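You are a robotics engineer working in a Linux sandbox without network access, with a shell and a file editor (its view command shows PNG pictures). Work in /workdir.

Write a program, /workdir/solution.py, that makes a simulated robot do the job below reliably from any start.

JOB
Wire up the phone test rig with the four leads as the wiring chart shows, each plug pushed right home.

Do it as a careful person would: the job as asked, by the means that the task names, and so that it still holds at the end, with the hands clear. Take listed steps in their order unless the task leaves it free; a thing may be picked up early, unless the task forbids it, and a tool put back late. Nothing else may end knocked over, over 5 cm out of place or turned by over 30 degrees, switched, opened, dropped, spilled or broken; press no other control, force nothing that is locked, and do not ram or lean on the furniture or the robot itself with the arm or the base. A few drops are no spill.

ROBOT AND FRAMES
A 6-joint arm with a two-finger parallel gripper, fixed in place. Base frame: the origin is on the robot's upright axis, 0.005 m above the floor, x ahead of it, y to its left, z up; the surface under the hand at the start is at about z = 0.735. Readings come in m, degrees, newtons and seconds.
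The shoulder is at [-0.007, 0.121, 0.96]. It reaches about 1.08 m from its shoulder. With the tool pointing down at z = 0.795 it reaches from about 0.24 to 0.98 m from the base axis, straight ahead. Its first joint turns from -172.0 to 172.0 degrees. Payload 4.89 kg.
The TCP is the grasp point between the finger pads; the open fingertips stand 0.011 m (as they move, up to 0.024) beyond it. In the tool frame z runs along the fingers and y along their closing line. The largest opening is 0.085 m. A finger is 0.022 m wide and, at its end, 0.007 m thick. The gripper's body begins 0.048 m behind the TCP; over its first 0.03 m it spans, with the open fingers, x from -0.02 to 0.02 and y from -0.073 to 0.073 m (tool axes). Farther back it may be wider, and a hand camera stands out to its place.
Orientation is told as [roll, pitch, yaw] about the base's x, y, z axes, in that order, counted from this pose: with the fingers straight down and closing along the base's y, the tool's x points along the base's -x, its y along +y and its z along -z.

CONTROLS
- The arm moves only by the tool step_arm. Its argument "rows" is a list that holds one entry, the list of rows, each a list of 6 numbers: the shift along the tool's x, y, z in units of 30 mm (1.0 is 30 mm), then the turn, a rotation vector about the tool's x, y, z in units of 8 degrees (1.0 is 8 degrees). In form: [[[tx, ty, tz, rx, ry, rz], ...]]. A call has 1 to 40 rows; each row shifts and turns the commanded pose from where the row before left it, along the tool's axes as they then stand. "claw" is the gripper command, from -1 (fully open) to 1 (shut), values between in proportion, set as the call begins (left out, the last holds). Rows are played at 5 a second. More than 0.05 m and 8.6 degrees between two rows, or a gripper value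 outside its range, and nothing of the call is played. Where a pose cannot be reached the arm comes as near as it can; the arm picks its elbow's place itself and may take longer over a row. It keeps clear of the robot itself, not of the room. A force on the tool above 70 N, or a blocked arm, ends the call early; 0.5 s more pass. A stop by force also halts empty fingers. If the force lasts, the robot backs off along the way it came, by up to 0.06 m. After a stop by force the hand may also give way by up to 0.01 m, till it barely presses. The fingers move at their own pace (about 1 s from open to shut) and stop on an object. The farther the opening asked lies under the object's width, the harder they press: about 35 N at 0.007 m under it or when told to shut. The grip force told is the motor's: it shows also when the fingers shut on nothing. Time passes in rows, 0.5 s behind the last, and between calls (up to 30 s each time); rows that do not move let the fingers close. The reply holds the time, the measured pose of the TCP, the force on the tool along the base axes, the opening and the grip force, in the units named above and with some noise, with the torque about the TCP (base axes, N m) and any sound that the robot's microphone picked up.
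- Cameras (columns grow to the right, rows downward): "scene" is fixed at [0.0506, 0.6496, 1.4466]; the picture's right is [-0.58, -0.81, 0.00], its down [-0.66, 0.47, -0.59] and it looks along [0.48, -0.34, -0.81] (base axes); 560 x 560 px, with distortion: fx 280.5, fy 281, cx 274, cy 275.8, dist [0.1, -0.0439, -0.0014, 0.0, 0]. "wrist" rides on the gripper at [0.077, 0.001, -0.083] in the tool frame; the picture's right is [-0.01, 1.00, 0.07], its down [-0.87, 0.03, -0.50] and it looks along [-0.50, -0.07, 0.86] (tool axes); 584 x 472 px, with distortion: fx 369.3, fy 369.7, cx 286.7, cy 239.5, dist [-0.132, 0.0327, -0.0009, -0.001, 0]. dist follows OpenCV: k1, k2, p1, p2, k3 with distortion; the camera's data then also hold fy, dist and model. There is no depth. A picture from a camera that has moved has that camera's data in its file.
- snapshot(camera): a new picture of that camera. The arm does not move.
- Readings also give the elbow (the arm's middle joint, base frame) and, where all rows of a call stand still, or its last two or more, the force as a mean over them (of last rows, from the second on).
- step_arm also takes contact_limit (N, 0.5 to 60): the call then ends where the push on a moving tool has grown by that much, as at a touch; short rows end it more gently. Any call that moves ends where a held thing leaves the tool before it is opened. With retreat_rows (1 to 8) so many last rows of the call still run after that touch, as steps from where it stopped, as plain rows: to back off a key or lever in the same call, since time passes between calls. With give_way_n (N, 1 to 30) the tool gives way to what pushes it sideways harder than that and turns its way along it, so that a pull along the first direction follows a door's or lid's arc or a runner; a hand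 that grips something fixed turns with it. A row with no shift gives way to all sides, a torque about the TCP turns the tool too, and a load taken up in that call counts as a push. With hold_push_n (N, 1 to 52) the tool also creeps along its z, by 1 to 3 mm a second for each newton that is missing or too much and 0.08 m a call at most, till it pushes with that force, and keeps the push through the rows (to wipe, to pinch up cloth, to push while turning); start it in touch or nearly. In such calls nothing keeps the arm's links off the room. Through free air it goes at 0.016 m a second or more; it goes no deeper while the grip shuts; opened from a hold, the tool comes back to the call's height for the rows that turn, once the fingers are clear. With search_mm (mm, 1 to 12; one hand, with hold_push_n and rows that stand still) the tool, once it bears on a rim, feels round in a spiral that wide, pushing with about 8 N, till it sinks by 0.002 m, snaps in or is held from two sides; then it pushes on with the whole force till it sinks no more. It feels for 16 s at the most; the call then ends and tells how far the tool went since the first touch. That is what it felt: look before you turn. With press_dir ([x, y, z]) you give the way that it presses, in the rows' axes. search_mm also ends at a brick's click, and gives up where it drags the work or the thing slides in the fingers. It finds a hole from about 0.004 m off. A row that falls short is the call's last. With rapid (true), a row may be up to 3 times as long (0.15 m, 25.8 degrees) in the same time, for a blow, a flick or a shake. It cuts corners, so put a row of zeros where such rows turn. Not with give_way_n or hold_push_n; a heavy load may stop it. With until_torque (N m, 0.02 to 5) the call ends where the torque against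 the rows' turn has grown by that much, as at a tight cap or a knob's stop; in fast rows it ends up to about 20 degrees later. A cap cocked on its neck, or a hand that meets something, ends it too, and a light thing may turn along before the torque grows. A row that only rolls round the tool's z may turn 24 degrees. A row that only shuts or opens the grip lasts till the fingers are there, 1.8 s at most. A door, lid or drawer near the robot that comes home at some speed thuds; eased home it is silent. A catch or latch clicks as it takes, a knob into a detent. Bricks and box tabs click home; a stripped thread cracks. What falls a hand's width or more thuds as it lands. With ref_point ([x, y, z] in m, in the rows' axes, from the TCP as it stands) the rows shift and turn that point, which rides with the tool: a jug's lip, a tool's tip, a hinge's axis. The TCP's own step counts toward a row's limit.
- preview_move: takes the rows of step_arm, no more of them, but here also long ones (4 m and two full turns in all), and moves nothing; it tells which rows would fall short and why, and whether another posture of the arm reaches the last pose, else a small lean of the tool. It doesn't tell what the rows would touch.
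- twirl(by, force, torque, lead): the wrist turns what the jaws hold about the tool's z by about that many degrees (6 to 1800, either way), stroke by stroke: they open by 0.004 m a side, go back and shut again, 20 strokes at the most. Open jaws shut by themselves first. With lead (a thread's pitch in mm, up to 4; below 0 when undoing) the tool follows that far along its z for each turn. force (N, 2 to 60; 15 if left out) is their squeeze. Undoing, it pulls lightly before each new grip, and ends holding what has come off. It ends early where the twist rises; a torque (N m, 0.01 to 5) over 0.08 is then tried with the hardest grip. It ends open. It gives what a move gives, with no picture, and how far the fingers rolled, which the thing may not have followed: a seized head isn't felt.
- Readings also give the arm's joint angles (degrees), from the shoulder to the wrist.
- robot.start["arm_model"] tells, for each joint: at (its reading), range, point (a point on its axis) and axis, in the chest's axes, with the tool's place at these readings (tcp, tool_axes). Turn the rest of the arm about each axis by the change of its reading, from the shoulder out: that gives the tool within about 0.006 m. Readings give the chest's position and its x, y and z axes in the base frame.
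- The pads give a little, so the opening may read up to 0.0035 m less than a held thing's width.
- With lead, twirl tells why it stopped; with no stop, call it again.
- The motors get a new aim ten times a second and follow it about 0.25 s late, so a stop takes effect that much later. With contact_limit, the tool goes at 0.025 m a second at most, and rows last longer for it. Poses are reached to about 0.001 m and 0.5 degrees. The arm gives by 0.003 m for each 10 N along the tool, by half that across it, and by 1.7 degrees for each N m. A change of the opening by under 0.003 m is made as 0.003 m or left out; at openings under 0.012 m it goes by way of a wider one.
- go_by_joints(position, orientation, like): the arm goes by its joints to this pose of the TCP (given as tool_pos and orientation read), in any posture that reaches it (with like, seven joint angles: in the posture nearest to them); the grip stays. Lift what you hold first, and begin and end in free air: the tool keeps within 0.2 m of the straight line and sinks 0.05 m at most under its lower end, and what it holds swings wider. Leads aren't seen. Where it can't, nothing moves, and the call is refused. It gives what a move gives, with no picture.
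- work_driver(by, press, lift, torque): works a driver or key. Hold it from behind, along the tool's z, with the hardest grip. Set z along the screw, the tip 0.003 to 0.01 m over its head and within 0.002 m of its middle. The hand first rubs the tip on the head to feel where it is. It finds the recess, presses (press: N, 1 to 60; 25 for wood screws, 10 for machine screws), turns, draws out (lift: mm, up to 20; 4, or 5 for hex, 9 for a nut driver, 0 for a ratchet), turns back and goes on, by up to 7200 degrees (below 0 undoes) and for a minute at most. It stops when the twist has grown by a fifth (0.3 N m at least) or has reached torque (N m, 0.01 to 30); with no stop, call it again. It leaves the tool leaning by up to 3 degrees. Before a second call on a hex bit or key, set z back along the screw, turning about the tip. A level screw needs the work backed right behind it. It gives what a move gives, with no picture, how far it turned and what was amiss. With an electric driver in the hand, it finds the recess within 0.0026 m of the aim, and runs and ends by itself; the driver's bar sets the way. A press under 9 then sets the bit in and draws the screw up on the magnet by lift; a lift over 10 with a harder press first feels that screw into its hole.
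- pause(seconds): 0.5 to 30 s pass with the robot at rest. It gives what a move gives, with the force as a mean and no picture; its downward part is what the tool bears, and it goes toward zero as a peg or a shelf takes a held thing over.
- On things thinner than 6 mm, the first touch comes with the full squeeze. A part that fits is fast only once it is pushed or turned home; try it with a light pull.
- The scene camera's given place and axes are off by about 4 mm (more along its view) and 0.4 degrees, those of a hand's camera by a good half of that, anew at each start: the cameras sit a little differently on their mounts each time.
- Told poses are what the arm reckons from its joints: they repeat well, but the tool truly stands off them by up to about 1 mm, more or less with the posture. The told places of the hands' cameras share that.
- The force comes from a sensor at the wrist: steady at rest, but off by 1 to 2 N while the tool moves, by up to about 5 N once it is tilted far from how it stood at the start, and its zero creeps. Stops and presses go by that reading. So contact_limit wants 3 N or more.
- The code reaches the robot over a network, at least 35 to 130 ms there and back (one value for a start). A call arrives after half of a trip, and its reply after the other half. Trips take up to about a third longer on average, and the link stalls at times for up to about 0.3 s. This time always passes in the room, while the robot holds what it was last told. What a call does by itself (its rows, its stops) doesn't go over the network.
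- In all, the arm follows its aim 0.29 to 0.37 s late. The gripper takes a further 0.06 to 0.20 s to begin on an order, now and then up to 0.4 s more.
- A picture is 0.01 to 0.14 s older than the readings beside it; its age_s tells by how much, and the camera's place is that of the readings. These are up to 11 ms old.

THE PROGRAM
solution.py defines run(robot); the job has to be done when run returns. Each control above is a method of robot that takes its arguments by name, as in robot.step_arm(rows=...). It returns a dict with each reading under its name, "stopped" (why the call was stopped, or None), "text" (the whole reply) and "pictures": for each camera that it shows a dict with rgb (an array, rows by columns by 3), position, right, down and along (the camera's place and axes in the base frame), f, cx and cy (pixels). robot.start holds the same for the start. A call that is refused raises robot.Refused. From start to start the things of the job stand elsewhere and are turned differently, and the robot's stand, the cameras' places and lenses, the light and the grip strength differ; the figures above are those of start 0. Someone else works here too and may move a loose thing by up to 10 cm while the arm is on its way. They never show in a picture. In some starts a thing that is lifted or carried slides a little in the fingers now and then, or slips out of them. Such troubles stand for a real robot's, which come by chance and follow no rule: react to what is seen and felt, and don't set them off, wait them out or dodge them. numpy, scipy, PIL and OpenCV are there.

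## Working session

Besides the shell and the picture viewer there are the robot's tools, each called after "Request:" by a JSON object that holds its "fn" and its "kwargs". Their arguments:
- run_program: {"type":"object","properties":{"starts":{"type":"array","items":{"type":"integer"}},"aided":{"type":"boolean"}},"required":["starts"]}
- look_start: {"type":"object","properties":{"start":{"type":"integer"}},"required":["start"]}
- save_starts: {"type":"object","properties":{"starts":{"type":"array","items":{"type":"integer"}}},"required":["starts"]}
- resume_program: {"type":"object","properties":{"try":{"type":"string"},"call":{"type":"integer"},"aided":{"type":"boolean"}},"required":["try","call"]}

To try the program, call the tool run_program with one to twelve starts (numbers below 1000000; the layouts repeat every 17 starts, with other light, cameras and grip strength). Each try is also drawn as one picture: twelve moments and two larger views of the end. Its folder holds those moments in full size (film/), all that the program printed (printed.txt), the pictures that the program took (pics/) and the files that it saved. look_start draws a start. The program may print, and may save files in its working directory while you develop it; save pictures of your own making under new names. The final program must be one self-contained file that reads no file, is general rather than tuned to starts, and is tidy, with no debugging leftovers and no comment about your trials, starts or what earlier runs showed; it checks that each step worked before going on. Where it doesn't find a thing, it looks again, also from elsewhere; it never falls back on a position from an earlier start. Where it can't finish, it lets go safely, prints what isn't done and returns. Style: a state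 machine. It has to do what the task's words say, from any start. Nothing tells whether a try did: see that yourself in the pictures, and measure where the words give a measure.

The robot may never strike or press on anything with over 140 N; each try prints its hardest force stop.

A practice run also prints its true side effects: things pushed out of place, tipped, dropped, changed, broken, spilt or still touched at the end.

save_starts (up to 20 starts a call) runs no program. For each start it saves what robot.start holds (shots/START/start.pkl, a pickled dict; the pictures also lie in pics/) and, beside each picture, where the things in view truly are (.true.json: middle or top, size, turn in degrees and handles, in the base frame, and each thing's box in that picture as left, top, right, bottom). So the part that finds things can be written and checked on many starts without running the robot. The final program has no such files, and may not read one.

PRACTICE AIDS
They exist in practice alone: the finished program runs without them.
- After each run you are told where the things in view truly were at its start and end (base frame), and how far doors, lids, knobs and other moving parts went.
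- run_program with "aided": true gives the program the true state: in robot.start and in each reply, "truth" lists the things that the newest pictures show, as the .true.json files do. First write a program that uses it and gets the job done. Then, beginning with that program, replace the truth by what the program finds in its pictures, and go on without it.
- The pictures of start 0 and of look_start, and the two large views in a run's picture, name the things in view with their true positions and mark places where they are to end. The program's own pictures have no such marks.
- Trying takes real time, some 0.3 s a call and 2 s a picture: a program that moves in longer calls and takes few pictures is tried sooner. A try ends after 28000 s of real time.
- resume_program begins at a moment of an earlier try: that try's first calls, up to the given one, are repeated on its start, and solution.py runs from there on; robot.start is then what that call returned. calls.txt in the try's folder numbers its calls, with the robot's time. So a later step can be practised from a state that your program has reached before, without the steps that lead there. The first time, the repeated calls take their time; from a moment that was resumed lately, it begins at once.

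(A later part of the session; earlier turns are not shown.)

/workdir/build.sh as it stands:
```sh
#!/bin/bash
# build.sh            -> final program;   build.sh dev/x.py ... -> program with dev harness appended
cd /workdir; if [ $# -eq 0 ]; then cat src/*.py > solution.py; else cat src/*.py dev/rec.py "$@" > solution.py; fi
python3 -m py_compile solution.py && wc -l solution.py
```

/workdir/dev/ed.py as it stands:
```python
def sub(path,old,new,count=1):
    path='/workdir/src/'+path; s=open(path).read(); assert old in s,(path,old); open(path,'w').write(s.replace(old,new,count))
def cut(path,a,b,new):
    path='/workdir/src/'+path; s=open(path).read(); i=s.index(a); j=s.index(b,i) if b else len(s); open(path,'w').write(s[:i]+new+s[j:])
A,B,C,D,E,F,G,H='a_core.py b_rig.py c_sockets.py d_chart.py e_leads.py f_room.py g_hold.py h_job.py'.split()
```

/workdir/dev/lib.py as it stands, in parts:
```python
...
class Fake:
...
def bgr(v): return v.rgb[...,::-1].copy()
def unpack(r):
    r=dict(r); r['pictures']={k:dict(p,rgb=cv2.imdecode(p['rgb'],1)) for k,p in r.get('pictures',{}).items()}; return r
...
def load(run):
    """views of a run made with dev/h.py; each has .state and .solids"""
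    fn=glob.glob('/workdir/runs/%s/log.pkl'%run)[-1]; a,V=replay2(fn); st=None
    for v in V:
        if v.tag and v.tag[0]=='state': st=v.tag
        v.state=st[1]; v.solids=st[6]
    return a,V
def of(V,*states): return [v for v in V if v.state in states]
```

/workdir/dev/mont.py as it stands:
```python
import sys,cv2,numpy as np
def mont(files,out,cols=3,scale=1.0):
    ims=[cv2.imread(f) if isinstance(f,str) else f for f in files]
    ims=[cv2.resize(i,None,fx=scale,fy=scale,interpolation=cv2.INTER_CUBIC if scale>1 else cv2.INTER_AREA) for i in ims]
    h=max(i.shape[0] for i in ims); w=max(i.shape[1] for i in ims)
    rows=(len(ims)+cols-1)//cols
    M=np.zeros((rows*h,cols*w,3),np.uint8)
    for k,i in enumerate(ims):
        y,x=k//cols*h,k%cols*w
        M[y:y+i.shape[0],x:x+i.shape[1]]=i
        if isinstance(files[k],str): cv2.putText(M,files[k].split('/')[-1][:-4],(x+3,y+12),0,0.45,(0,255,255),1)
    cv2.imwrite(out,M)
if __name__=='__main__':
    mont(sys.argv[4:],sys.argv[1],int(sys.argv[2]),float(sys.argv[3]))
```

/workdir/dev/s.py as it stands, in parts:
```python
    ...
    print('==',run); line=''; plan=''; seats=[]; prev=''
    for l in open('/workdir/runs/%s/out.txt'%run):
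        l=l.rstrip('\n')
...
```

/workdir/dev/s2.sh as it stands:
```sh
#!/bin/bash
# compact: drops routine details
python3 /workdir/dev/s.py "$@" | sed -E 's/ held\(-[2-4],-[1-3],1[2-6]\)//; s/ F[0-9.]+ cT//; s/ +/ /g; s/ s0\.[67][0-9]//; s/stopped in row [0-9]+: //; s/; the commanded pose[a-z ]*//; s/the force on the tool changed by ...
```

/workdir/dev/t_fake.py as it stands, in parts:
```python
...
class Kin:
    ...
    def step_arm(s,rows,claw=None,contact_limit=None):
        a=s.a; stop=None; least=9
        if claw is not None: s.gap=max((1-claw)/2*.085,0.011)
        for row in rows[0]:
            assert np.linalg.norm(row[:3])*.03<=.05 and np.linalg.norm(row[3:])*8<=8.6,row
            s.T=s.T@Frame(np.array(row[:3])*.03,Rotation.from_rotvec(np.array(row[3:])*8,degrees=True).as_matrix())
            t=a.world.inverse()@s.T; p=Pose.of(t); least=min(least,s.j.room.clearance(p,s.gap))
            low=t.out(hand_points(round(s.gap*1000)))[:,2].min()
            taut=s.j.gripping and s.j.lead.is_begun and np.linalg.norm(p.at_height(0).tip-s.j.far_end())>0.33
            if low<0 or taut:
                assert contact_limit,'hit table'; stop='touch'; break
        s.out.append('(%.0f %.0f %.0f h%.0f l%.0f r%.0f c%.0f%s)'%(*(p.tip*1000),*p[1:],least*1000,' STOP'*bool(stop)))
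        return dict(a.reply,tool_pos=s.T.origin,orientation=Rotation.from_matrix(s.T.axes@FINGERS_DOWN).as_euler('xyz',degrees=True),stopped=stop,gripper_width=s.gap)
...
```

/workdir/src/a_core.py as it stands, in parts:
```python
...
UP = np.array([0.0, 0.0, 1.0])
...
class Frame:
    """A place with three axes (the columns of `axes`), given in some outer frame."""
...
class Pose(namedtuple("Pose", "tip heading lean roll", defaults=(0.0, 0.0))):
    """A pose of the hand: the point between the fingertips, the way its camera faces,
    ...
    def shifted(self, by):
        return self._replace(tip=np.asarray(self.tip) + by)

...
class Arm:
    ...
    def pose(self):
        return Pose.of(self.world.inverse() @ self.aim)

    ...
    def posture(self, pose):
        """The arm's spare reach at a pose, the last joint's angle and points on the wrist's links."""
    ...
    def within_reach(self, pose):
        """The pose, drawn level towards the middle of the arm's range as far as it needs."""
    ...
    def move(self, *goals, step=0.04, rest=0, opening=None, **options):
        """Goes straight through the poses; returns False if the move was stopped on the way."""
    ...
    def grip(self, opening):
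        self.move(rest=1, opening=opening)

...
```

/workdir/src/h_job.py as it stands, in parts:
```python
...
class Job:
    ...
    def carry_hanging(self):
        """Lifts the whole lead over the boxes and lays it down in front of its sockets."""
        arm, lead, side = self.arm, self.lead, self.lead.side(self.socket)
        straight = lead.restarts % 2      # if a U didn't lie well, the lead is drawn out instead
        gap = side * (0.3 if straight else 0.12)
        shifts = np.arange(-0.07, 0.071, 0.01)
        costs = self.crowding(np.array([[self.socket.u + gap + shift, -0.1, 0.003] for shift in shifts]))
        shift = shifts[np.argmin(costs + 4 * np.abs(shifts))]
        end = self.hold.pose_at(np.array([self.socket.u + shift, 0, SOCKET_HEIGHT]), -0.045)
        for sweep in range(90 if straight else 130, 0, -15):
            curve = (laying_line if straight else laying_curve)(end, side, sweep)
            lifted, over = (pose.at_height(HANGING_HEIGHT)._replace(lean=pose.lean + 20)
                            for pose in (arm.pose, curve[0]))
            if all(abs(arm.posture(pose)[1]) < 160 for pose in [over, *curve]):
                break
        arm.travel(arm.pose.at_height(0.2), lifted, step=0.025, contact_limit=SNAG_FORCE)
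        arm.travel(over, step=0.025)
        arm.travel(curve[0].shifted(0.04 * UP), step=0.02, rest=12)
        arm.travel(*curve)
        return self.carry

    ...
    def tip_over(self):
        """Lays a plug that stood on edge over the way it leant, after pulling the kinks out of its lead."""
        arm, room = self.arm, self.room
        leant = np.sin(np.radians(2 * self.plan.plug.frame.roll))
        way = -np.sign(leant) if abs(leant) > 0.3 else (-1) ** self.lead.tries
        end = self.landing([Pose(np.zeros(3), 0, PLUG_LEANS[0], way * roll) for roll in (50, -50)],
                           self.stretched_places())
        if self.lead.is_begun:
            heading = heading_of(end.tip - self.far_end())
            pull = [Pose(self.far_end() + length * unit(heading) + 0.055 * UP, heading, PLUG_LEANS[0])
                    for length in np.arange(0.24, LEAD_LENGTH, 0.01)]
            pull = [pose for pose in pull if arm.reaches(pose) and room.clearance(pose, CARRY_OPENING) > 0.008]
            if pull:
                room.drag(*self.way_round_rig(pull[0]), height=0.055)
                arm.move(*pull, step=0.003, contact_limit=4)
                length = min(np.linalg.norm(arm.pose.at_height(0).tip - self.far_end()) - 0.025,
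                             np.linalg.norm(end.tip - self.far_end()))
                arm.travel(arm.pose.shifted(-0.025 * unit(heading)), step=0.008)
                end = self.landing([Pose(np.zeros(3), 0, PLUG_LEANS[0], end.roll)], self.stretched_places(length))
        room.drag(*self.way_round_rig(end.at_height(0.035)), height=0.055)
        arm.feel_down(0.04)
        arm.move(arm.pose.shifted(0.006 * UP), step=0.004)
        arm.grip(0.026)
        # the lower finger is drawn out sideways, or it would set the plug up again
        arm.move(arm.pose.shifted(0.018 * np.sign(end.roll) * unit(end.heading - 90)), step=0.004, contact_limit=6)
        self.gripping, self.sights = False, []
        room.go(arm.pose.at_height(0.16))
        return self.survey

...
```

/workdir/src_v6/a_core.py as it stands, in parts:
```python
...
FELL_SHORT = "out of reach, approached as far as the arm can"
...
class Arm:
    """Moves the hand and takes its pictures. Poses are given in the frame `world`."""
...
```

```bash
cd /workdir && python3 - <<'E'
s=open('/workdir/dev/t_fake.py').read()
s=s.replace("""            if low<0 or taut:
                assert contact_limit,'hit table'; stop='touch'; break""","""            assert low>-0.004,'hit table'
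            if (low<0 or taut) and contact_limit: stop='touch'; break""")
open('/workdir/dev/t_fake.py','w').write(s)
E
python3 dev/t_fake.py tip_over 27/340:96 27/340:146 27/340:256 27/341:92 27/341:151 27/344:43 27/344:100 27/346:355
```

```text
27/340:96 orange True 0.4s survey (272 -112 5 h25 l14 r-0 c54) (381 -79 55 h-10 l14 r0 c12) (470 -95 55 h-10 l14 r0 c11 STOP) (445 -91 55 h-10 l14 r0 c21) (440 -90 35 h-10 l14 r50 c21) (440 -90 11 h-10 l14 r50 c79 STOP) (440 -90 10 h-10 l14 r50 c79) (440 -90 16 h-10 l14 r50 c79) (440 -90 16 h-10 l14 r50 c75) (439 -94 16 h-10 l14 r50 c78 STOP) (439 -94 160 h-10 l14 r50 c78)
27/340:146 white False 0.5s survey (624 123 6 h98 l22 r-0 c50) (590 -150 35 h-78 l14 r50 c41) (590 -150 11 h-78 l14 r50 c44 STOP) (590 -150 10 h-78 l14 r50 c44) (590 -150 16 h-78 l14 r50 c44) (590 -150 16 h-78 l14 r50 c44) (586 -151 16 h-78 l14 r50 c44 STOP) (586 -151 160 h-78 l14 r50 c44)
27/340:256 white True 0.7s survey (127 -98 5 h121 l14 r-0 c34) (101 -129 55 h-157 l14 r-0 c35) (18 -164 55 h-157 l14 r-0 c51 STOP) (41 -154 55 h-157 l14 r-0 c77) (50 -150 35 h-157 l14 r-50 c77) (50 -150 11 h-157 l14 r-50 c97 STOP) (50 -150 10 h-157 l14 r-50 c97) (50 -150 16 h-157 l14 r-50 c97) (50 -150 16 h-157 l14 r-50 c92) (51 -153 16 h-157 l14 r-50 c96 STOP) (51 -153 160 h-157 l14 r-50 c96)
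27/341:92 orange True 0.7s survey (29 -134 5 h161 l14 r-0 c75) (-25 -127 55 h-158 l14 r0 c53) (-108 -162 55 h-158 l14 r0 c53 STOP) (-85 -152 55 h-158 l14 r0 c76) (-80 -150 35 h-158 l14 r-50 c76) (-80 -150 11 h-158 l14 r-50 c129 STOP) (-80 -150 10 h-158 l14 r-50 c129) (-80 -150 16 h-158 l14 r-50 c129) (-80 -150 16 h-158 l14 r-50 c129) (-79 -153 16 h-158 l14 r-50 c130 STOP) (-79 -153 160 h-158 l14 r-50 c130)
27/341:151 white False 0.7s survey (538 73 5 h127 l14 r0 c35) (451 -137 55 h-8 l14 r34 c35) (410 -150 35 h-72 l14 r50 c45) (410 -150 11 h-72 l14 r50 c45 STOP) (410 -150 10 h-72 l14 r50 c45) (410 -150 16 h-72 l14 r50 c45) (410 -150 16 h-72 l14 r50 c45) (407 -151 16 h-72 l14 r50 c42 STOP) (407 -151 160 h-72 l14 r50 c42)
27/344:43 orange False 0.6s survey (69 229 5 h103 l14 r-0 c16) (-100 -110 70 h103 l14 r-0 c14) (180 -150 35 h-67 l14 r50 c61) (180 -150 11 h-67 l14 r50 c61 STOP) (180 -150 10 h-67 l14 r50 c61) (180 -150 16 h-67 l14 r50 c61) (180 -150 16 h-67 l14 r50 c61) (177 -151 16 h-67 l14 r50 c62 STOP) (177 -151 160 h-67 l14 r50 c62)
27/344:100 orange True 0.7s survey (101 -188 5 h90 l14 r-0 c120) (-30 -113 55 h-161 l14 r0 c40) (-115 -142 55 h-161 l14 r0 c40 STOP) (-92 -134 55 h-161 l14 r0 c61) (-50 -120 35 h-161 l14 r-50 c61) (-50 -120 11 h-161 l14 r-50 c105 STOP) (-50 -120 10 h-161 l14 r-50 c105) (-50 -120 16 h-161 l14 r-50 c105) (-50 -120 16 h-161 l14 r-50 c103) (-49 -123 16 h-161 l14 r-50 c104 STOP) (-51 -119 160 h-161 l14 r-50 c99)
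27/346:355 white True 0.6s survey (241 -33 7 h97 l26 r-0 c6) (111 -150 55 h-152 l14 r-0 c11) (29 -193 55 h-152 l14 r-0 c60 STOP) (51 -182 55 h-152 l14 r-0 c79) (110 -150 35 h-152 l14 r-50 c79) (110 -150 11 h-152 l14 r-50 c96 STOP) (110 -150 10 h-152 l14 r-50 c96) (110 -150 16 h-152 l14 r-50 c96) (110 -150 16 h-152 l14 r-50 c92) (112 -153 16 h-152 l14 r-50 c95 STOP) (112 -153 160 h-152 l14 r-50 c95)
```

```bash
cd /workdir && grep -H STOPPED runs/*/out.txt | cut -c1-170 | sed 's/runs\///; s/\/out.txt//' | head -30; ls runs/*/out.txt | wc -l; python3 - <<'E'
import pickle,glob,collections,re
C=collections.Counter(); H=collections.Counter()
for f in glob.glob('/workdir/runs/0[12]*/log.pkl'):
    for n,k,r in pickle.load(open(f,'rb')):
        if r.get('stopped'): C[re.sub(r'[\d.]+','#',r['stopped'])[:110]]+=1
        if r.get('heard'): H[str(r['heard'])]+=1
print(C); print(H)
E
```

```text
014_start0:   STOPPED carry_hanging out of reach, approached as far as the arm can [ 0.199 -0.103  0.491] 0.0181
014_start2:   STOPPED shift_plug stopped in row 8: the held thing left the tool; the commanded pose is now the measured one [0.036 0.139 0.088] 0.0
016_start0:   STOPPED shift_plug out of reach, approached as far as the arm can [ 0.376 -0.097  0.069] 0.0181
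023_start31:   STOPPED carry_hanging out of reach, approached as far as the arm can [ 0.453 -0.118  0.49 ] 0.0141
024_start25:   STOPPED shift_plug stopped in row 2: the held thing left the tool; the commanded pose is now the measured one [-0.06  -0.125  0.001] 0.0
024_start25:   STOPPED shift_plug stopped in row 11: the force on the tool changed by as much as was asked; the commanded pose now lies on the row's line, as
024_start25:   STOPPED put_down stopped in row 4: the held thing left the tool; the commanded pose is now the measured one [ 0.441 -0.126  0.003] 0.0
025_start25:   STOPPED put_down stopped in row 15: the force on the tool changed by as much as was asked; the commanded pose now lies on the row's line, as f
025_start25:   STOPPED put_down stopped in row 15: the force on the tool changed by as much as was asked; the commanded pose now lies on the row's line, as f
025_start25:   STOPPED put_down stopped in row 17: the force on the tool changed by as much as was asked; the commanded pose now lies on the row's line, as f
025_start25:   STOPPED put_down stopped in row 18: the force on the tool changed by as much as was asked; the commanded pose now lies on the row's line, as f
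61
Counter({'stopped in row #: the force on the tool changed by as much as was asked; the commanded pose now lies on the ro': 702, 'stopped in row #: it sank and bears again, or is held from two sides; the commanded pose is now the measured o': 14, 'stopped in row #: the held thing left the tool; the commanded pose is now the measured one': 3, 'stopped in row #: the force on the tool passed its limit at # N (the readings are from after the stop); the co': 1})
Counter({'snap': 420, 'pop': 43, 'thud': 4})
```

```bash
cd /workdir && cat > /tmp/q.py <<'E'
exec(open('/workdir/dev/lib.py').read())
for f in sorted(glob.glob('/workdir/runs/0[12]*/log.pkl')):
    log=pickle.load(open(f,'rb')); a=None; c=0
    for n,k,r in log:
        if n=='note' and k[0]=='state' and len(k)>3: W=Frame(k[2],k[3]); st=k[1]
        if n not in('note','start'): c+=1
        if FELL_SHORT in r and 'arm_model' in log[0][2]:
            a=Arm(Fake(unpack(log[0][2]))); a.world=W; a.reply=prev; T=a.tool; P=[]
            for row in k['rows'][0]:
                T=T@Frame(np.array(row[:3])*.03,Rotation.from_rotvec(np.array(row[3:])*8,degrees=True).as_matrix()); P.append(Pose.of(T))
            print(f[14:-8],c,st,r[FELL_SHORT],prev['joint angles'],r['joint angles'],[('%.0f/%.0f'%(a.posture(p)[0]*1000,a.posture(p)[1])) for p in P[::3]],P[-1])
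        if 'tool_pos' in r: prev=r
E
python3 /tmp/q.py | cut -c1-700
```

```text
Traceback (most recent call last):
  File "/tmp/q.py", line 8, in <module>
    a=Arm(Fake(unpack(log[0][2]))); a.world=W; a.reply=prev; T=a.tool; P=[]
                                            ^
NameError: name 'W' is not defined
```

```bash
cd /workdir && sed -i "s/for f in sorted(glob.glob('\/workdir\/runs\/0\[12\]\*\/log.pkl')):/for f in sorted(glob.glob('\/workdir\/runs\/02*\/log.pkl')+glob.glob('\/workdir\/runs\/01[468]*\/log.pkl')):/" /tmp/q.py && python3 /tmp/q.py | cut -c1-800
```

```text
014_start0 157 carry_hanging row 39 (row 39: joint 3 at its end (1 is at the shoulder); short by 0.018 m and 7.0 degrees) [50.0, 45.4, 0.0, 85.0, 143.0, 95.9, 25.0] [12.0, 46.2, 0.0, 5.1, 20.2, 76.4, -159.2] ['206/25', '194/25', '173/25', '166/25', '154/25', '135/25', '113/25', '163/-3', '178/-32', '156/-65', '105/-99', '46/-128', '3/-152'] Pose(tip=array([ 0.2184, -0.1002,  0.4895]), heading=-140.02840268387172, lean=34.015094499999954, roll=-0.02248929529530029)
016_start0 84 shift_plug row 25 (row 25: joint 6 at its end (1 is at the shoulder); short by 0.008 m and 4.0 degrees) [1.0, 57.2, 0.0, 61.4, 118.9, 90.1, -125.9] [4.8, 34.5, 0.0, 93.3, 128.2, 90.4, -175.2] ['108/-126', '104/-126', '109/-126', '134/-128', '159/-133', '184/-145', '209/-156', '232/-168', '255/-179', '260/-179'] Pose(tip=array([ 0.3696, -0.0992,  0.0254]), heading=-130.34866602454144, lean=-0.2578426101107146, roll=0.0360722296560398)
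023_start31 596 carry_hanging row 36 (row 36: joint 6 at its end (1 is at the shoulder); short by 0.007 m and 7.0 degrees) [-2.1, 17.0, 0.0, 132.2, 161.9, 78.5, -41.3] [-13.0, 33.1, 0.0, 30.0, 26.2, 87.5, -175.4] ['168/-41', '192/-41', '186/-42', '167/-43', '132/-44', '109/-45', '110/-56', '164/-89', '175/-117', '113/-139', '62/-157', '29/-172'] Pose(tip=array([ 0.4624, -0.1242,  0.4898]), heading=-140.01233561029994, lean=37.12981721025422, roll=-0.03139690336834465)
```

```bash
cd /workdir && python3 - <<'E'
exec(open('dev/ed.py').read())
sub(H,"""        arm.move(arm.pose.shifted(0.006 * UP), step=0.004)
        arm.grip(0.026)
""","""        arm.move(arm.pose.shifted(0.006 * UP), step=0.004)
        arm.grip(arm.gap + 0.008)
""")
sub(H,"if all(abs(arm.posture(pose)[1]) < 160 for pose in [over, *curve]):","if all(abs(arm.posture(arm.within_reach(pose))[1]) < 160 for pose in [over, *curve]):")
E
python3 dev/t_fake.py tip_over 27/340:96; python3 dev/t_fake.py carry_hanging 27/345:284 27/340:43 27/340:316 27/353:377;  python3 dev/t_fake.py put_down 27/345:284 27/340:96; python3 dev/t_fake.py recover 27/340:96; ./build.sh dev/h.py; rm -rf src_v7; cp -r src src_v7; python3 -c "
print([(n,n%17) for n in range(357,375)])"
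```

```text
27/340:96 orange True 0.4s survey (272 -112 5 h25 l14 r-0 c54) (381 -79 55 h-10 l14 r0 c12) (470 -95 55 h-10 l14 r0 c11 STOP) (445 -91 55 h-10 l14 r0 c21) (440 -90 35 h-10 l14 r50 c21) (440 -90 11 h-10 l14 r50 c79 STOP) (440 -90 10 h-10 l14 r50 c79) (440 -90 16 h-10 l14 r50 c79) (440 -90 16 h-10 l14 r50 c77) (437 -108 16 h-10 l14 r50 c80) (437 -108 160 h-10 l14 r50 c94)
27/345:284 black False 0.2s carry (-132 130 5 h103 l14 r0 c20) (-132 130 490 h103 l34 r-0 c20) (-180 -96 490 h0 l34 r0 c371) (-180 -96 390 h0 l14 r0 c279) (34 -96 84 h0 l14 r0 c43) (102 -96 70 h0 l14 r0 c38)
27/340:43 orange False 0.2s carry (-118 58 5 h68 l14 r-0 c21) (-118 58 490 h68 l34 r-0 c21) (412 -185 490 h-180 l36 r-0 c353) (475 -95 389 h180 l16 r-0 c255) (190 -95 83 h180 l16 r-0 c41) (123 -95 69 h180 l16 r-0 c36)
27/340:316 green False 0.3s carry (560 140 5 h63 l14 r-0 c19) (542 110 490 h63 l34 r-0 c19) (68 -100 490 h-0 l35 r0 c283) (68 -100 389 h-0 l15 r0 c278) (353 -100 84 h-0 l15 r0 c38) (420 -100 69 h-0 l15 r0 c35)
27/353:377 black False 0.3s carry (61 258 5 h84 l14 r-0 c9) (61 258 490 h84 l34 r-0 c16) (-180 -96 490 h0 l34 r-0 c280) (-180 -96 389 h0 l14 r-0 c278) (34 -96 84 h0 l14 r0 c42) (102 -96 69 h0 l14 r0 c38)
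27/345:284 black False 0.3s survey (-132 130 5 h103 l14 r0 c20) (-130 -90 30 h90 l14 r0 c20) (-130 -90 2 h90 l14 r0 c69 STOP) (-130 -90 1 h90 l14 r0 c69) (-130 -90 3 h90 l14 r0 c69) (-130 -90 3 h90 l14 r0 c69) (-130 -90 43 h90 l14 r0 c69) (-130 -90 160 h90 l14 r0 c77)
27/340:96 orange True 0.1s survey (272 -112 5 h25 l14 r-0 c54) (290 -90 30 h42 l14 r-0 c47) (290 -90 2 h42 l14 r-0 c47 STOP) (290 -90 1 h42 l14 r-0 c47) (290 -90 3 h42 l14 r-0 c47) (290 -90 3 h42 l14 r-0 c46) (290 -90 43 h42 l14 r-0 c46) (290 -90 160 h42 l14 r-0 c48)
27/340:96 orange True 0.0s put_down (272 -112 5 h25 l14 r-0 c54)
2139 solution.py
[(357, 0), (358, 1), (359, 2), (360, 3), (361, 4), (362, 5), (363, 6), (364, 7), (365, 8), (366, 9), (367, 10), (368, 11), (369, 12), (370, 13), (371, 14), (372, 15), (373, 16), (374, 0)]
```

Request:
{"fn": "run_program", "kwargs": {"starts": [357,359,361,362,364,365,366,367,369,370,371,372]}}

```text
start 357: the program ran to its end; ended at 1257 s after 661 calls; force stops 0; side effects: none; picture: runs/028_start357/film.png
truly, at the start (base frame, m): black lead middle [0.346, 0.57, 0.741]; orange lead middle [0.392, 0.572, 0.738]; orange wide plug middle [0.466, 0.65, 0.741], turned -68.0 degrees; white lead middle [0.924, 0.101, 0.738]; white wide plug middle [0.939, 0.187, 0.741], turned -59.0 degrees; white slim plug middle [1.03, 0.166, 0.74], turned -36.0 degrees; green lead middle [0.888, 0.202, 0.738]
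truly, at the end (base frame, m): black lead middle [0.454, 0.423, 0.759]; black barrel plug middle [0.544, 0.465, 0.775], turned -46.0 degrees; black barrel plug middle [0.496, 0.515, 0.775], turned -46.0 degrees; orange lead middle [0.561, 0.31, 0.756]; orange wide plug middle [0.596, 0.411, 0.775], turned -46.0 degrees; orange slim plug middle [0.632, 0.373, 0.775], turned -46.0 degrees; white lead middle [0.612, 0.255, 0.758]; white wide plug middle [0.664, 0.342, 0.775], turned -46.0 degrees; white slim plug middle [0.72, 0.283, 0.775], turned -46.0 degrees; green lead middle [0.717, 0.158, 0.755]; green jack plug middle [0.741, 0.267, 0.775], turned -46.0 degrees; green jack plug middle [0.789, 0.218, 0.775], turned -46.0 degrees
left [] tries [6, 2, 2, 5] cpu 84

start 359: the program ran to its end; ended at 1206 s after 599 calls; force stops 0; side effects: none; picture: runs/028_start359/film.png
truly, at the start (base frame, m): black lead middle [0.52, 0.553, 0.74]; black barrel plug middle [0.58, 0.62, 0.743], turned -74.0 degrees; black barrel plug middle [0.611, 0.617, 0.743], turned -56.0 degrees; orange lead middle [0.683, 0.505, 0.742]; orange wide plug middle [0.728, 0.507, 0.743], turned -24.0 degrees; orange slim plug middle [0.754, 0.493, 0.742], turned -24.0 degrees; white lead middle [0.984, -0.082, 0.739]; white wide plug middle [0.969, 0.005, 0.743], turned -19.0 degrees; white slim plug middle [1.033, 0.03, 0.742], turned -16.0 degrees; green lead middle [0.942, -0.012, 0.741]
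truly, at the end (base frame, m): black lead middle [0.516, 0.323, 0.758]; black barrel plug middle [0.571, 0.414, 0.778], turned -52.0 degrees; black barrel plug middle [0.614, 0.361, 0.777], turned -52.0 degrees; orange lead middle [0.599, 0.291, 0.759]; orange wide plug middle [0.661, 0.3, 0.777], turned -52.0 degrees; orange slim plug middle [0.692, 0.259, 0.777], turned -52.0 degrees; white lead middle [0.665, 0.133, 0.761]; white wide plug middle [0.72, 0.225, 0.777], turned -52.0 degrees; white slim plug middle [0.769, 0.16, 0.777], turned -52.0 degrees; green lead middle [0.731, 0.055, 0.763]; green jack plug middle [0.831, 0.087, 0.777], turned -51.0 degrees; green jack plug middle [0.789, 0.141, 0.777], turned -52.0 degrees
left [] tries [3, 3, 3, 2] cpu 83

start 361: the program ran to its end; ended at 1002 s after 536 calls; force stops 0; side effects: none; picture: runs/028_start361/film.png
truly, at the start (base frame, m): black lead middle [0.139, 0.527, 0.74]; black barrel plug middle [0.176, 0.626, 0.743], turned -37.0 degrees; black barrel plug middle [0.195, 0.611, 0.743], turned -18.0 degrees; orange lead middle [0.491, 0.533, 0.741]; orange wide plug middle [0.462, 0.572, 0.742], turned -101.0 degrees; orange slim plug middle [0.541, 0.638, 0.741], turned -31.0 degrees; white lead middle [0.763, 0.172, 0.739]; white wide plug middle [0.876, 0.2, 0.742], turned -94.0 degrees; white slim plug middle [0.843, 0.177, 0.741], turned -56.0 degrees; green lead middle [0.656, -0.024, 0.739]; green jack plug middle [0.613, 0.073, 0.742], turned 6.0 degrees; green jack plug middle [0.672, 0.086, 0.742], turned 17.0 degrees; wiring chart middle [0.797, 0.53, 0.87], turned -61.0 degrees
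truly, at the end (base frame, m): black lead middle [0.263, 0.403, 0.76]; black barrel plug middle [0.31, 0.499, 0.778], turned -45.0 degrees; black barrel plug middle [0.358, 0.449, 0.777], turned -46.0 degrees; orange lead middle [0.405, 0.291, 0.759]; orange wide plug middle [0.411, 0.395, 0.777], turned -46.0 degrees; orange slim plug middle [0.446, 0.356, 0.777], turned -46.0 degrees; white lead middle [0.438, 0.224, 0.757]; white wide plug middle [0.478, 0.326, 0.777], turned -46.0 degrees; white slim plug middle [0.533, 0.267, 0.777], turned -46.0 degrees; green lead middle [0.501, 0.158, 0.76]; green jack plug middle [0.554, 0.25, 0.777], turned -46.0 degrees; green jack plug middle [0.603, 0.201, 0.777], turned -46.0 degrees
left [] tries [3, 2, 3, 2] cpu 34

start 362: the program ran to its end; ended at 1513 s after 661 calls; force stops 0; side effects: none; picture: runs/028_start362/film.png
truly, at the start (base frame, m): black lead middle [0.418, 0.576, 0.737]; black barrel plug middle [0.446, 0.682, 0.74], turned -31.0 degrees; black barrel plug middle [0.501, 0.643, 0.74], turned -36.0 degrees; orange lead middle [0.554, 0.569, 0.738]; orange wide plug middle [0.6, 0.595, 0.739], turned -11.0 degrees; orange slim plug middle [0.641, 0.586, 0.738], turned -11.0 degrees; white lead middle [0.758, -0.082, 0.737]; white wide plug middle [0.786, 0.019, 0.739], turned -38.0 degrees; white slim plug middle [0.833, -0.005, 0.738], turned -32.0 degrees; green lead middle [0.875, 0.219, 0.752]; green jack plug middle [0.942, 0.187, 0.739], turned -87.0 degrees; green jack plug middle [0.933, 0.147, 0.739], turned -98.0 degrees
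truly, at the end (base frame, m): black lead middle [0.449, 0.347, 0.761]; black barrel plug middle [0.523, 0.396, 0.774], turned -46.0 degrees; black barrel plug middle [0.478, 0.448, 0.775], turned -46.0 degrees; orange lead middle [0.525, 0.336, 0.758]; orange wide plug middle [0.573, 0.339, 0.774], turned -49.0 degrees; orange slim plug middle [0.607, 0.298, 0.774], turned -48.0 degrees; white lead middle [0.589, 0.168, 0.756]; white wide plug middle [0.637, 0.266, 0.774], turned -49.0 degrees; white slim plug middle [0.689, 0.204, 0.774], turned -50.0 degrees; green lead middle [0.649, 0.143, 0.791]; green jack plug middle [0.709, 0.186, 0.774], turned -50.0 degrees; green jack plug middle [0.755, 0.134, 0.774], turned -48.0 degrees
left [] tries [5, 7, 2, 4] cpu 165

start 364: the program ran to its end; ended at 847 s after 461 calls; force stops 0; side effects: none; picture: runs/028_start364/film.png
truly, at the start (base frame, m): black lead middle [0.457, 0.711, 0.752]; black barrel plug middle [0.516, 0.803, 0.755], turned -56.0 degrees; black barrel plug middle [0.575, 0.719, 0.755], turned -77.0 degrees; orange lead middle [0.32, 0.567, 0.751]; orange wide plug middle [0.377, 0.655, 0.754], turned -68.0 degrees; orange slim plug middle [0.438, 0.571, 0.753], turned -77.0 degrees; white lead middle [0.885, 0.11, 0.751]; white wide plug middle [0.958, 0.184, 0.754], turned -82.0 degrees; white slim plug middle [0.984, 0.139, 0.753], turned -47.0 degrees; green lead middle [0.89, 0.149, 0.755]; green jack plug middle [0.876, 0.258, 0.754], turned 0.0 degrees; green jack plug middle [0.948, 0.245, 0.754], turned -17.0 degrees
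truly, at the end (base frame, m): black lead middle [0.414, 0.396, 0.769]; black barrel plug middle [0.465, 0.489, 0.789], turned -48.0 degrees; black barrel plug middle [0.512, 0.438, 0.788], turned -48.0 degrees; orange lead middle [0.51, 0.289, 0.771]; orange wide plug middle [0.563, 0.381, 0.789], turned -48.0 degrees; orange slim plug middle [0.597, 0.342, 0.789], turned -48.0 degrees; white lead middle [0.583, 0.21, 0.77]; white wide plug middle [0.627, 0.31, 0.789], turned -48.0 degrees; white slim plug middle [0.681, 0.249, 0.789], turned -48.0 degrees; green lead middle [0.646, 0.141, 0.77]; green jack plug middle [0.702, 0.232, 0.789], turned -47.0 degrees; green jack plug middle [0.749, 0.181, 0.789], turned -48.0 degrees
left [] tries [2, 2, 2, 3] cpu 43

start 365: the program ran to its end; ended at 820 s after 435 calls; force stops 0; side effects: none; picture: runs/028_start365/film.png
truly, at the start (base frame, m): black lead middle [0.219, 0.617, 0.745]; black barrel plug middle [0.304, 0.677, 0.748], turned -52.0 degrees; black barrel plug middle [0.283, 0.692, 0.747], turned -34.0 degrees; orange lead middle [0.182, 0.505, 0.744]; orange wide plug middle [0.246, 0.587, 0.747], turned -50.0 degrees; orange slim plug middle [0.26, 0.57, 0.746], turned -36.0 degrees; white lead middle [0.751, 0.128, 0.744]; white wide plug middle [0.777, 0.23, 0.747], turned -26.0 degrees; green lead middle [0.639, 0.076, 0.744]; green jack plug middle [0.604, 0.178, 0.746], turned 5.0 degrees; green jack plug middle [0.678, 0.179, 0.746], turned -31.0 degrees
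truly, at the end (base frame, m): black lead middle [0.286, 0.395, 0.763]; black barrel plug middle [0.372, 0.443, 0.781], turned -43.0 degrees; black barrel plug middle [0.321, 0.49, 0.781], turned -43.0 degrees; orange lead middle [0.379, 0.299, 0.763]; orange wide plug middle [0.427, 0.392, 0.781], turned -43.0 degrees; orange slim plug middle [0.465, 0.356, 0.781], turned -43.0 degrees; white lead middle [0.46, 0.225, 0.762]; white wide plug middle [0.498, 0.326, 0.781], turned -43.0 degrees; white slim plug middle [0.556, 0.271, 0.781], turned -45.0 degrees; green lead middle [0.538, 0.153, 0.763]; green jack plug middle [0.579, 0.255, 0.781], turned -43.0 degrees; green jack plug middle [0.63, 0.208, 0.781], turned -43.0 degrees
left [] tries [2, 3, 2, 2] cpu 39

start 366: the program ran to its end; ended at 1063 s after 582 calls; force stops 0; side effects: none; picture: runs/028_start366/film.png
truly, at the start (base frame, m): black lead middle [0.436, 0.596, 0.752]; black barrel plug middle [0.466, 0.69, 0.755], turned -25.0 degrees; black barrel plug middle [0.509, 0.679, 0.755], turned -32.0 degrees; orange lead middle [0.436, 0.477, 0.751]; orange wide plug middle [0.467, 0.571, 0.754], turned -38.0 degrees; orange slim plug middle [0.518, 0.551, 0.753], turned -37.0 degrees; white lead middle [0.823, -0.129, 0.75]; white wide plug middle [0.803, -0.024, 0.754], turned -6.0 degrees; white slim plug middle [0.875, -0.033, 0.753], turned -20.0 degrees; green lead middle [0.609, 0.08, 0.751]; green jack plug middle [0.675, 0.164, 0.754], turned -52.0 degrees; green jack plug middle [0.709, 0.127, 0.754], turned -55.0 degrees
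truly, at the end (base frame, m): black lead middle [0.422, 0.346, 0.771]; black barrel plug middle [0.479, 0.433, 0.789], turned -49.0 degrees; black barrel plug middle [0.525, 0.381, 0.789], turned -49.0 degrees; orange lead middle [0.523, 0.232, 0.77]; orange wide plug middle [0.574, 0.323, 0.788], turned -49.0 degrees; orange slim plug middle [0.607, 0.283, 0.789], turned -49.0 degrees; white lead middle [0.578, 0.171, 0.776]; white wide plug middle [0.637, 0.251, 0.789], turned -51.0 degrees; white slim plug middle [0.689, 0.189, 0.788], turned -49.0 degrees; green lead middle [0.642, 0.103, 0.771]; green jack plug middle [0.709, 0.171, 0.789], turned -50.0 degrees; green jack plug middle [0.755, 0.119, 0.789], turned -49.0 degrees
left [] tries [2, 6, 2, 3] cpu 53

start 367: the program ran to its end; ended at 791 s after 423 calls; force stops 0; side effects: none; picture: runs/028_start367/film.png
truly, at the start (base frame, m): black lead middle [0.327, 0.646, 0.746]; black barrel plug middle [0.321, 0.756, 0.748], turned -13.0 degrees; black barrel plug middle [0.393, 0.732, 0.748], turned -4.0 degrees; orange lead middle [0.255, 0.591, 0.744]; orange wide plug middle [0.356, 0.664, 0.747], turned -53.0 degrees; orange slim plug middle [0.346, 0.549, 0.746], turned -89.0 degrees; white lead middle [0.815, 0.083, 0.744]; white wide plug middle [0.843, 0.199, 0.747], turned -43.0 degrees; white slim plug middle [0.896, 0.129, 0.746], turned -10.0 degrees; green lead middle [0.552, 0.091, 0.744]; green jack plug middle [0.557, 0.214, 0.747], turned -18.0 degrees; green jack plug middle [0.669, 0.129, 0.747], turned -58.0 degrees
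truly, at the end (base frame, m): black lead middle [0.29, 0.348, 0.763]; black barrel plug middle [0.336, 0.441, 0.782], turned -41.0 degrees; black barrel plug middle [0.388, 0.396, 0.782], turned -42.0 degrees; orange lead middle [0.395, 0.26, 0.761]; orange wide plug middle [0.445, 0.346, 0.782], turned -41.0 degrees; orange slim plug middle [0.484, 0.311, 0.782], turned -39.0 degrees; white lead middle [0.483, 0.181, 0.763]; white wide plug middle [0.518, 0.283, 0.781], turned -41.0 degrees; white slim plug middle [0.578, 0.229, 0.781], turned -41.0 degrees; green lead middle [0.56, 0.113, 0.764]; green jack plug middle [0.601, 0.214, 0.782], turned -41.0 degrees; green jack plug middle [0.653, 0.169, 0.782], turned -41.0 degrees
left [] tries [2, 3, 2, 2] cpu 30

start 369: the program ran to its end; ended at 1073 s after 563 calls; force stops 0; side effects: none; picture: runs/028_start369/film.png
truly, at the start (base frame, m): black lead middle [0.267, 0.623, 0.75]; black barrel plug middle [0.29, 0.734, 0.753], turned -51.0 degrees; black barrel plug middle [0.393, 0.637, 0.753], turned -73.0 degrees; orange lead middle [0.156, 0.536, 0.749]; orange wide plug middle [0.213, 0.559, 0.752], turned -108.0 degrees; orange slim plug middle [0.277, 0.565, 0.751], turned -66.0 degrees; white lead middle [0.792, 0.084, 0.749]; white wide plug middle [0.825, 0.171, 0.752], turned -43.0 degrees; white slim plug middle [0.861, 0.171, 0.751], turned -32.0 degrees; green lead middle [0.74, 0.204, 0.749]; green jack plug middle [0.813, 0.298, 0.752], turned -46.0 degrees; green jack plug middle [0.855, 0.198, 0.752], turned -79.0 degrees
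truly, at the end (base frame, m): black lead middle [0.276, 0.38, 0.769]; black barrel plug middle [0.311, 0.481, 0.787], turned -42.0 degrees; black barrel plug middle [0.364, 0.436, 0.788], turned -42.0 degrees; orange lead middle [0.373, 0.296, 0.768]; orange wide plug middle [0.421, 0.386, 0.787], turned -41.0 degrees; orange slim plug middle [0.459, 0.351, 0.787], turned -41.0 degrees; white lead middle [0.457, 0.221, 0.769]; white wide plug middle [0.493, 0.322, 0.787], turned -41.0 degrees; white slim plug middle [0.553, 0.268, 0.787], turned -42.0 degrees; green lead middle [0.532, 0.152, 0.769]; green jack plug middle [0.575, 0.252, 0.787], turned -41.0 degrees; green jack plug middle [0.626, 0.206, 0.787], turned -41.0 degrees
left [] tries [2, 3, 4, 2] cpu 66

start 370: the program ran to its end; ended at 809 s after 426 calls; force stops 0; side effects: none; picture: runs/028_start370/film.png
truly, at the start (base frame, m): black lead middle [0.409, 0.64, 0.736]; black barrel plug middle [0.457, 0.719, 0.739], turned -21.0 degrees; black barrel plug middle [0.496, 0.704, 0.739], turned -21.0 degrees; orange lead middle [0.269, 0.496, 0.735]; orange wide plug middle [0.291, 0.609, 0.738], turned -20.0 degrees; orange slim plug middle [0.359, 0.551, 0.737], turned -35.0 degrees; white lead middle [0.866, 0.135, 0.735]; white wide plug middle [0.842, 0.232, 0.738], turned -37.0 degrees; white slim plug middle [0.961, 0.218, 0.737], turned -40.0 degrees; green lead middle [0.856, 0.327, 0.736]; green jack plug middle [0.883, 0.426, 0.738], turned 7.0 degrees; green jack plug middle [0.851, 0.431, 0.738], turned 0.0 degrees
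truly, at the end (base frame, m): black lead middle [0.338, 0.475, 0.755]; black barrel plug middle [0.401, 0.543, 0.773], turned -46.0 degrees; black barrel plug middle [0.449, 0.493, 0.773], turned -46.0 degrees; orange lead middle [0.447, 0.351, 0.754]; orange wide plug middle [0.502, 0.439, 0.772], turned -46.0 degrees; orange slim plug middle [0.537, 0.401, 0.773], turned -46.0 degrees; white lead middle [0.529, 0.268, 0.755]; white wide plug middle [0.569, 0.37, 0.773], turned -46.0 degrees; white slim plug middle [0.625, 0.311, 0.773], turned -46.0 degrees; green lead middle [0.607, 0.194, 0.76]; green jack plug middle [0.694, 0.245, 0.773], turned 134.0 degrees; green jack plug middle [0.646, 0.295, 0.773], turned -46.0 degrees
left [] tries [3, 2, 2, 2] cpu 55

start 371: the program ran to its end; ended at 1111 s after 573 calls; force stops 0; side effects: none; picture: runs/028_start371/film.png
truly, at the start (base frame, m): black lead middle [0.306, 0.624, 0.734]; black barrel plug middle [0.38, 0.64, 0.737], turned -90.0 degrees; black barrel plug middle [0.408, 0.683, 0.737], turned -60.0 degrees; orange lead middle [0.286, 0.383, 0.734]; orange wide plug middle [0.275, 0.487, 0.737], turned 0.0 degrees; orange slim plug middle [0.328, 0.48, 0.736], turned -18.0 degrees; white lead middle [0.864, 0.015, 0.732]; white wide plug middle [0.864, 0.13, 0.737], turned -10.0 degrees; white slim plug middle [0.882, 0.097, 0.736], turned 23.0 degrees; green lead middle [0.746, 0.121, 0.734]; green jack plug middle [0.824, 0.191, 0.736], turned -80.0 degrees
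truly, at the end (base frame, m): black lead middle [0.312, 0.36, 0.766]; black barrel plug middle [0.411, 0.388, 0.771], turned 131.0 degrees; black barrel plug middle [0.366, 0.441, 0.771], turned -49.0 degrees; orange lead middle [0.391, 0.26, 0.754]; orange wide plug middle [0.46, 0.33, 0.771], turned -49.0 degrees; orange slim plug middle [0.493, 0.29, 0.771], turned -49.0 degrees; white lead middle [0.487, 0.149, 0.756]; white wide plug middle [0.523, 0.257, 0.771], turned -49.0 degrees; white slim plug middle [0.575, 0.195, 0.771], turned -49.0 degrees; green lead middle [0.537, 0.088, 0.752]; green jack plug middle [0.595, 0.178, 0.771], turned -50.0 degrees; green jack plug middle [0.64, 0.125, 0.771], turned -49.0 degrees
left [] tries [2, 2, 4, 4] cpu 58

start 372: the program ran to its end; ended at 1101 s after 555 calls; force stops 0; side effects: none; picture: runs/028_start372/film.png
truly, at the start (base frame, m): black lead middle [0.229, 0.628, 0.741]; black barrel plug middle [0.255, 0.731, 0.744], turned -10.0 degrees; black barrel plug middle [0.302, 0.705, 0.744], turned -34.0 degrees; orange lead middle [0.466, 0.607, 0.752]; orange wide plug middle [0.399, 0.686, 0.743], turned 2.0 degrees; orange slim plug middle [0.441, 0.683, 0.742], turned -2.0 degrees; white lead middle [0.873, 0.088, 0.737]; white wide plug middle [0.798, 0.161, 0.743], turned 25.0 degrees; white slim plug middle [0.888, 0.205, 0.742], turned 4.0 degrees; green lead middle [0.757, 0.244, 0.74]; green jack plug middle [0.837, 0.321, 0.743], turned -70.0 degrees; green jack plug middle [0.833, 0.302, 0.743], turned -59.0 degrees
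truly, at the end (base frame, m): black lead middle [0.31, 0.406, 0.759]; black barrel plug middle [0.349, 0.503, 0.777], turned -39.0 degrees; black barrel plug middle [0.403, 0.46, 0.778], turned -39.0 degrees; orange lead middle [0.454, 0.306, 0.765]; orange wide plug middle [0.462, 0.412, 0.778], turned -39.0 degrees; orange slim plug middle [0.501, 0.378, 0.778], turned -39.0 degrees; white lead middle [0.504, 0.248, 0.76]; white wide plug middle [0.536, 0.351, 0.778], turned -39.0 degrees; white slim plug middle [0.598, 0.299, 0.778], turned -39.0 degrees; green lead middle [0.597, 0.176, 0.759]; green jack plug middle [0.622, 0.285, 0.778], turned -39.0 degrees; green jack plug middle [0.675, 0.242, 0.778], turned -40.0 degrees
left [] tries [2, 3, 2, 3] cpu 74
```

```bash
cd /workdir && dev/s2.sh 028_start357 028_start362 028_start366 028_start371
```

```text
028_start357: 51 wh-w(544,75,5)h77 held(-3,-1,14 a0.35) F-1.5 cF held(-5,-1,14 a0.40) F1.5[-0.8 1.4] cT T10.3[-0.4 2.1] | 121 wh-s(455,-95,4)h42 T6.3 | 162 gr-j(171,-16,5)h89 H T15.1 | 222 gr-j(483,-161,6)h108 held(-3,-2,19) F6.8[0. 1.3] cT F20.5[0.1 1.8] CHECK_SEAT | 291 gr-j(425,-38,5)h17 g1.7 P0.058 0 | 308 gr-j(504,-132,5)h-25 held(-3,-2,20) T17.3 | 366 or-w(-117,62,5)h68 H T9.2 | 423 or-s(267,-75,4)h42 T6.8 | 474 bl-b(-188,-0,6)h130 g2.0 P0.068 0 | 503 bl-b(-222,-22,6)h143 s0.51 g2.4 P0.073 0 | 522 bl-b(-143,13,6)h124 g2.5 P0.083 0 | 551 bl-b(-218,-10,6)h140 g1.6 P0.053 0 | 568 bl-b(-142,20,6)h116 T10.7 | 609 bl-b(-61,-122,6)h-172 T10.5 | seats None -0.6 -0.1 0.6 0.3 0.2 -0.1 -0.8 0.1

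028_start362: 47 wh-w(526,-63,5)h101 held(-4,-4,14) T8.5 | 87 wh-s(426,-94,4)h29 T6.3 | 132 or-w(-33,176,5)h128 l-10 P0.000 0 | 157 or-s(-93,-58,4)h-169 T6.9 | 196 or-w(36,-95,6)h-139 P0.000 0 | 213 or-w(128,-38,9)h133 p-22 l20 P0.000 0 UNPLUG T5.8 | 273 or-w(43,-114,6)h-32 T9.2 | 329 gr-j(499,164,5)h53 g2.1 P0.038 180 | 360 bl-b(-202,113,7)h102 g2.4 P0.078 0 | 394 gr-j(574,165,4)h101 g1.6 P0.038 0 | 419 gr-j(558,125,5)h91 held(-4,-4,9) F12.2[-0.7 -1.2] cT T14.6[-0.7 -1.2] | 473 gr-j(397,-148,5)h17 T15.0 | 530 bl-b(-147,113,7)h85 g2.6 P0.088 0 | 549 bl-b(-51,31,5)h65 l10 P0.038 0 | 566 bl-b(-87,12,6)h6 T10.6 | 608 bl-b(0,-116,6)h-170 held(-4,-3,17) T11.9 | seats 0.1 -1.1 -0.2 0.1 0.3 0.4 0.3 -0.3 -1.0

028_start366: 41 wh-w(558,-67,5)h133 T8.6 | 90 wh-s(445,-117,4)h21 T6.1 | 145 gr-j(382,-42,5)h84 g2.3 H T14.6 | 207 gr-j(308,-105,5)h136 P0.038 0 | 224 gr-j(255,-126,6)h156 g10.0 held(-6,-4,8) F11.2[-0.1 -2. ] cT T16.3[ 0. -2.] | 284 or-w(-112,68,5)h101 l20 g3.1 P0.083 0 | 303 or-w(-178,9,7)h130 H TIP_OVER | 325 or-w(-192,-159,5)h-153 H T8.8 | 380 or-s(263,-108,4)h43 P0.033 0 | 397 or-s(246,-59,4)h61 P0.038 0 | 414 or-s(292,-105,4)h37 T6.7 | 464 bl-b(-167,168,6)h101 T10.3 | 520 bl-b(-98,-130,6)h161 T10.1 | seats -0.3 -0.1 0.2 -0.1 0.3 0.4 -0.2 0.1

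028_start371: 43 or-s(-56,-16,5)h121 l26 held(-2,2,26) T6.5 | 82 or-w(21,-144,5)h175 T9.2 | 141 wh-w(560,164,6)h129 felt9.3 [149:TAKE_PLUG>SURVEY] | 163 wh-s(592,164,4)h155 H held(-3,-1,11) T5.9 | 206 wh-w(202,-79,5)h127 P0.033 0 | 223 wh-w(80,-87,5)h160 T8.1 | 269 gr-j(530,166,5)h82 H T15.0 | 326 gr-j(324,-97,5)h105 g9.3 felt3.6 [336:TAKE_PLUG>SURVEY] | 350 gr-j(323,-93,5)h104 P0.038 0 | 367 gr-j(277,-84,5)h116 held(-4,-1,11) T15.4[-1.2 -0.5] | 417 bl-b(-158,174,6)h79 H T8.3 | 462 bl-b(80,-87,9)h48 p-16 l-2 held(-2,-10,17 a0.55) T9.4 CHECK_SEAT F9.1 CHECK_SEAT CHECK_SEAT F5.6 CHECK_SEAT | seats 0.7 1.1 1.1 0.8 0.7 0.9 0.4 1.3 1.3 0.6 0.3 0.8 0.3 0.3 1.0 0.8 -0.8 -0.9
```

```bash
cd /workdir && ls runs/028_start362/film; cat dev/show.py; cat dev/t_seat.py | head -30
```

```text
00_0s.png
01_33s.png
02_78s.png
03_154s.png
04_225s.png
05_336s.png
06_527s.png
07_726s.png
08_970s.png
09_1139s.png
10_1333s.png
11_1513s.png
# show.py run out cols scale calls...   (a-b ranges)
import sys
exec(open('/workdir/dev/lib.py').read())
a,V=load(sys.argv[1]); ims=[]
for c in sys.argv[5:]:
    lo,hi=(map(int,c.split('-')) if '-' in c else (int(c),int(c)))
    for v in V:
        if lo<=v.call<=hi:
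            im=bgr(v); cv2.putText(im,'%d %s'%(v.call,v.state),(3,24),0,0.9,(0,255,255),2); ims.append(im)
mont(ims,'/workdir/v/%s.png'%sys.argv[2],int(sys.argv[3]),float(sys.argv[4])); print(len(ims))
# seat_gap offline on the check_all views
import sys
exec(open('/workdir/dev/lib.py').read())
ROWS=(('black',('SUPPLY OUT','HUB IN')),('orange',('HUB FAST','METER IN')),('white',('METER OUT','PHONE CHARGE')),('green',('PHONE EAR','SPEAKER AUX')))
for run in sys.argv[1:]:
    a,V=load(run); j=Job.__new__(Job); j.arm=a; j.room=Room(a); j.room.go=lambda *x,**k:None; j.leads=[Lead(*r) for r in ROWS]
    j.places={n:np.array([k.u,0,SOCKET_HEIGHT]) for n,k in SOCKETS.items()}; out=[]
    for v in of(V,'check_all')[-8:]:
        c=v.at_height(np.array([v.lens[0,2],v.lens[1,2]-65]),0.04); j.socket=min(SOCKETS.values(),key=lambda k:abs(k.u-c[0])); a.look=lambda:v
        g=j.seat_gap(); out.append('None' if g is None else '%4.1f'%(g*1000))
    print(run,*out)
```

```bash
cd /workdir && python3 - <<'E'
exec(open('/workdir/dev/lib.py').read())
a,V=load('028_start362'); W=[v for v in V if v.state=='check_all'][-8:]
ims=[cv2.resize(cv2.imread('runs/028_start362/film/11_1513s.png'),(584,472))]+[bgr(W[i]) for i in (0,1,6,7)]+[bgr([v for v in V if v.state=='survey'][-1])]
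mont(ims,'/workdir/v/a.png',3,0.85)
E
```

```text
(no output)
```

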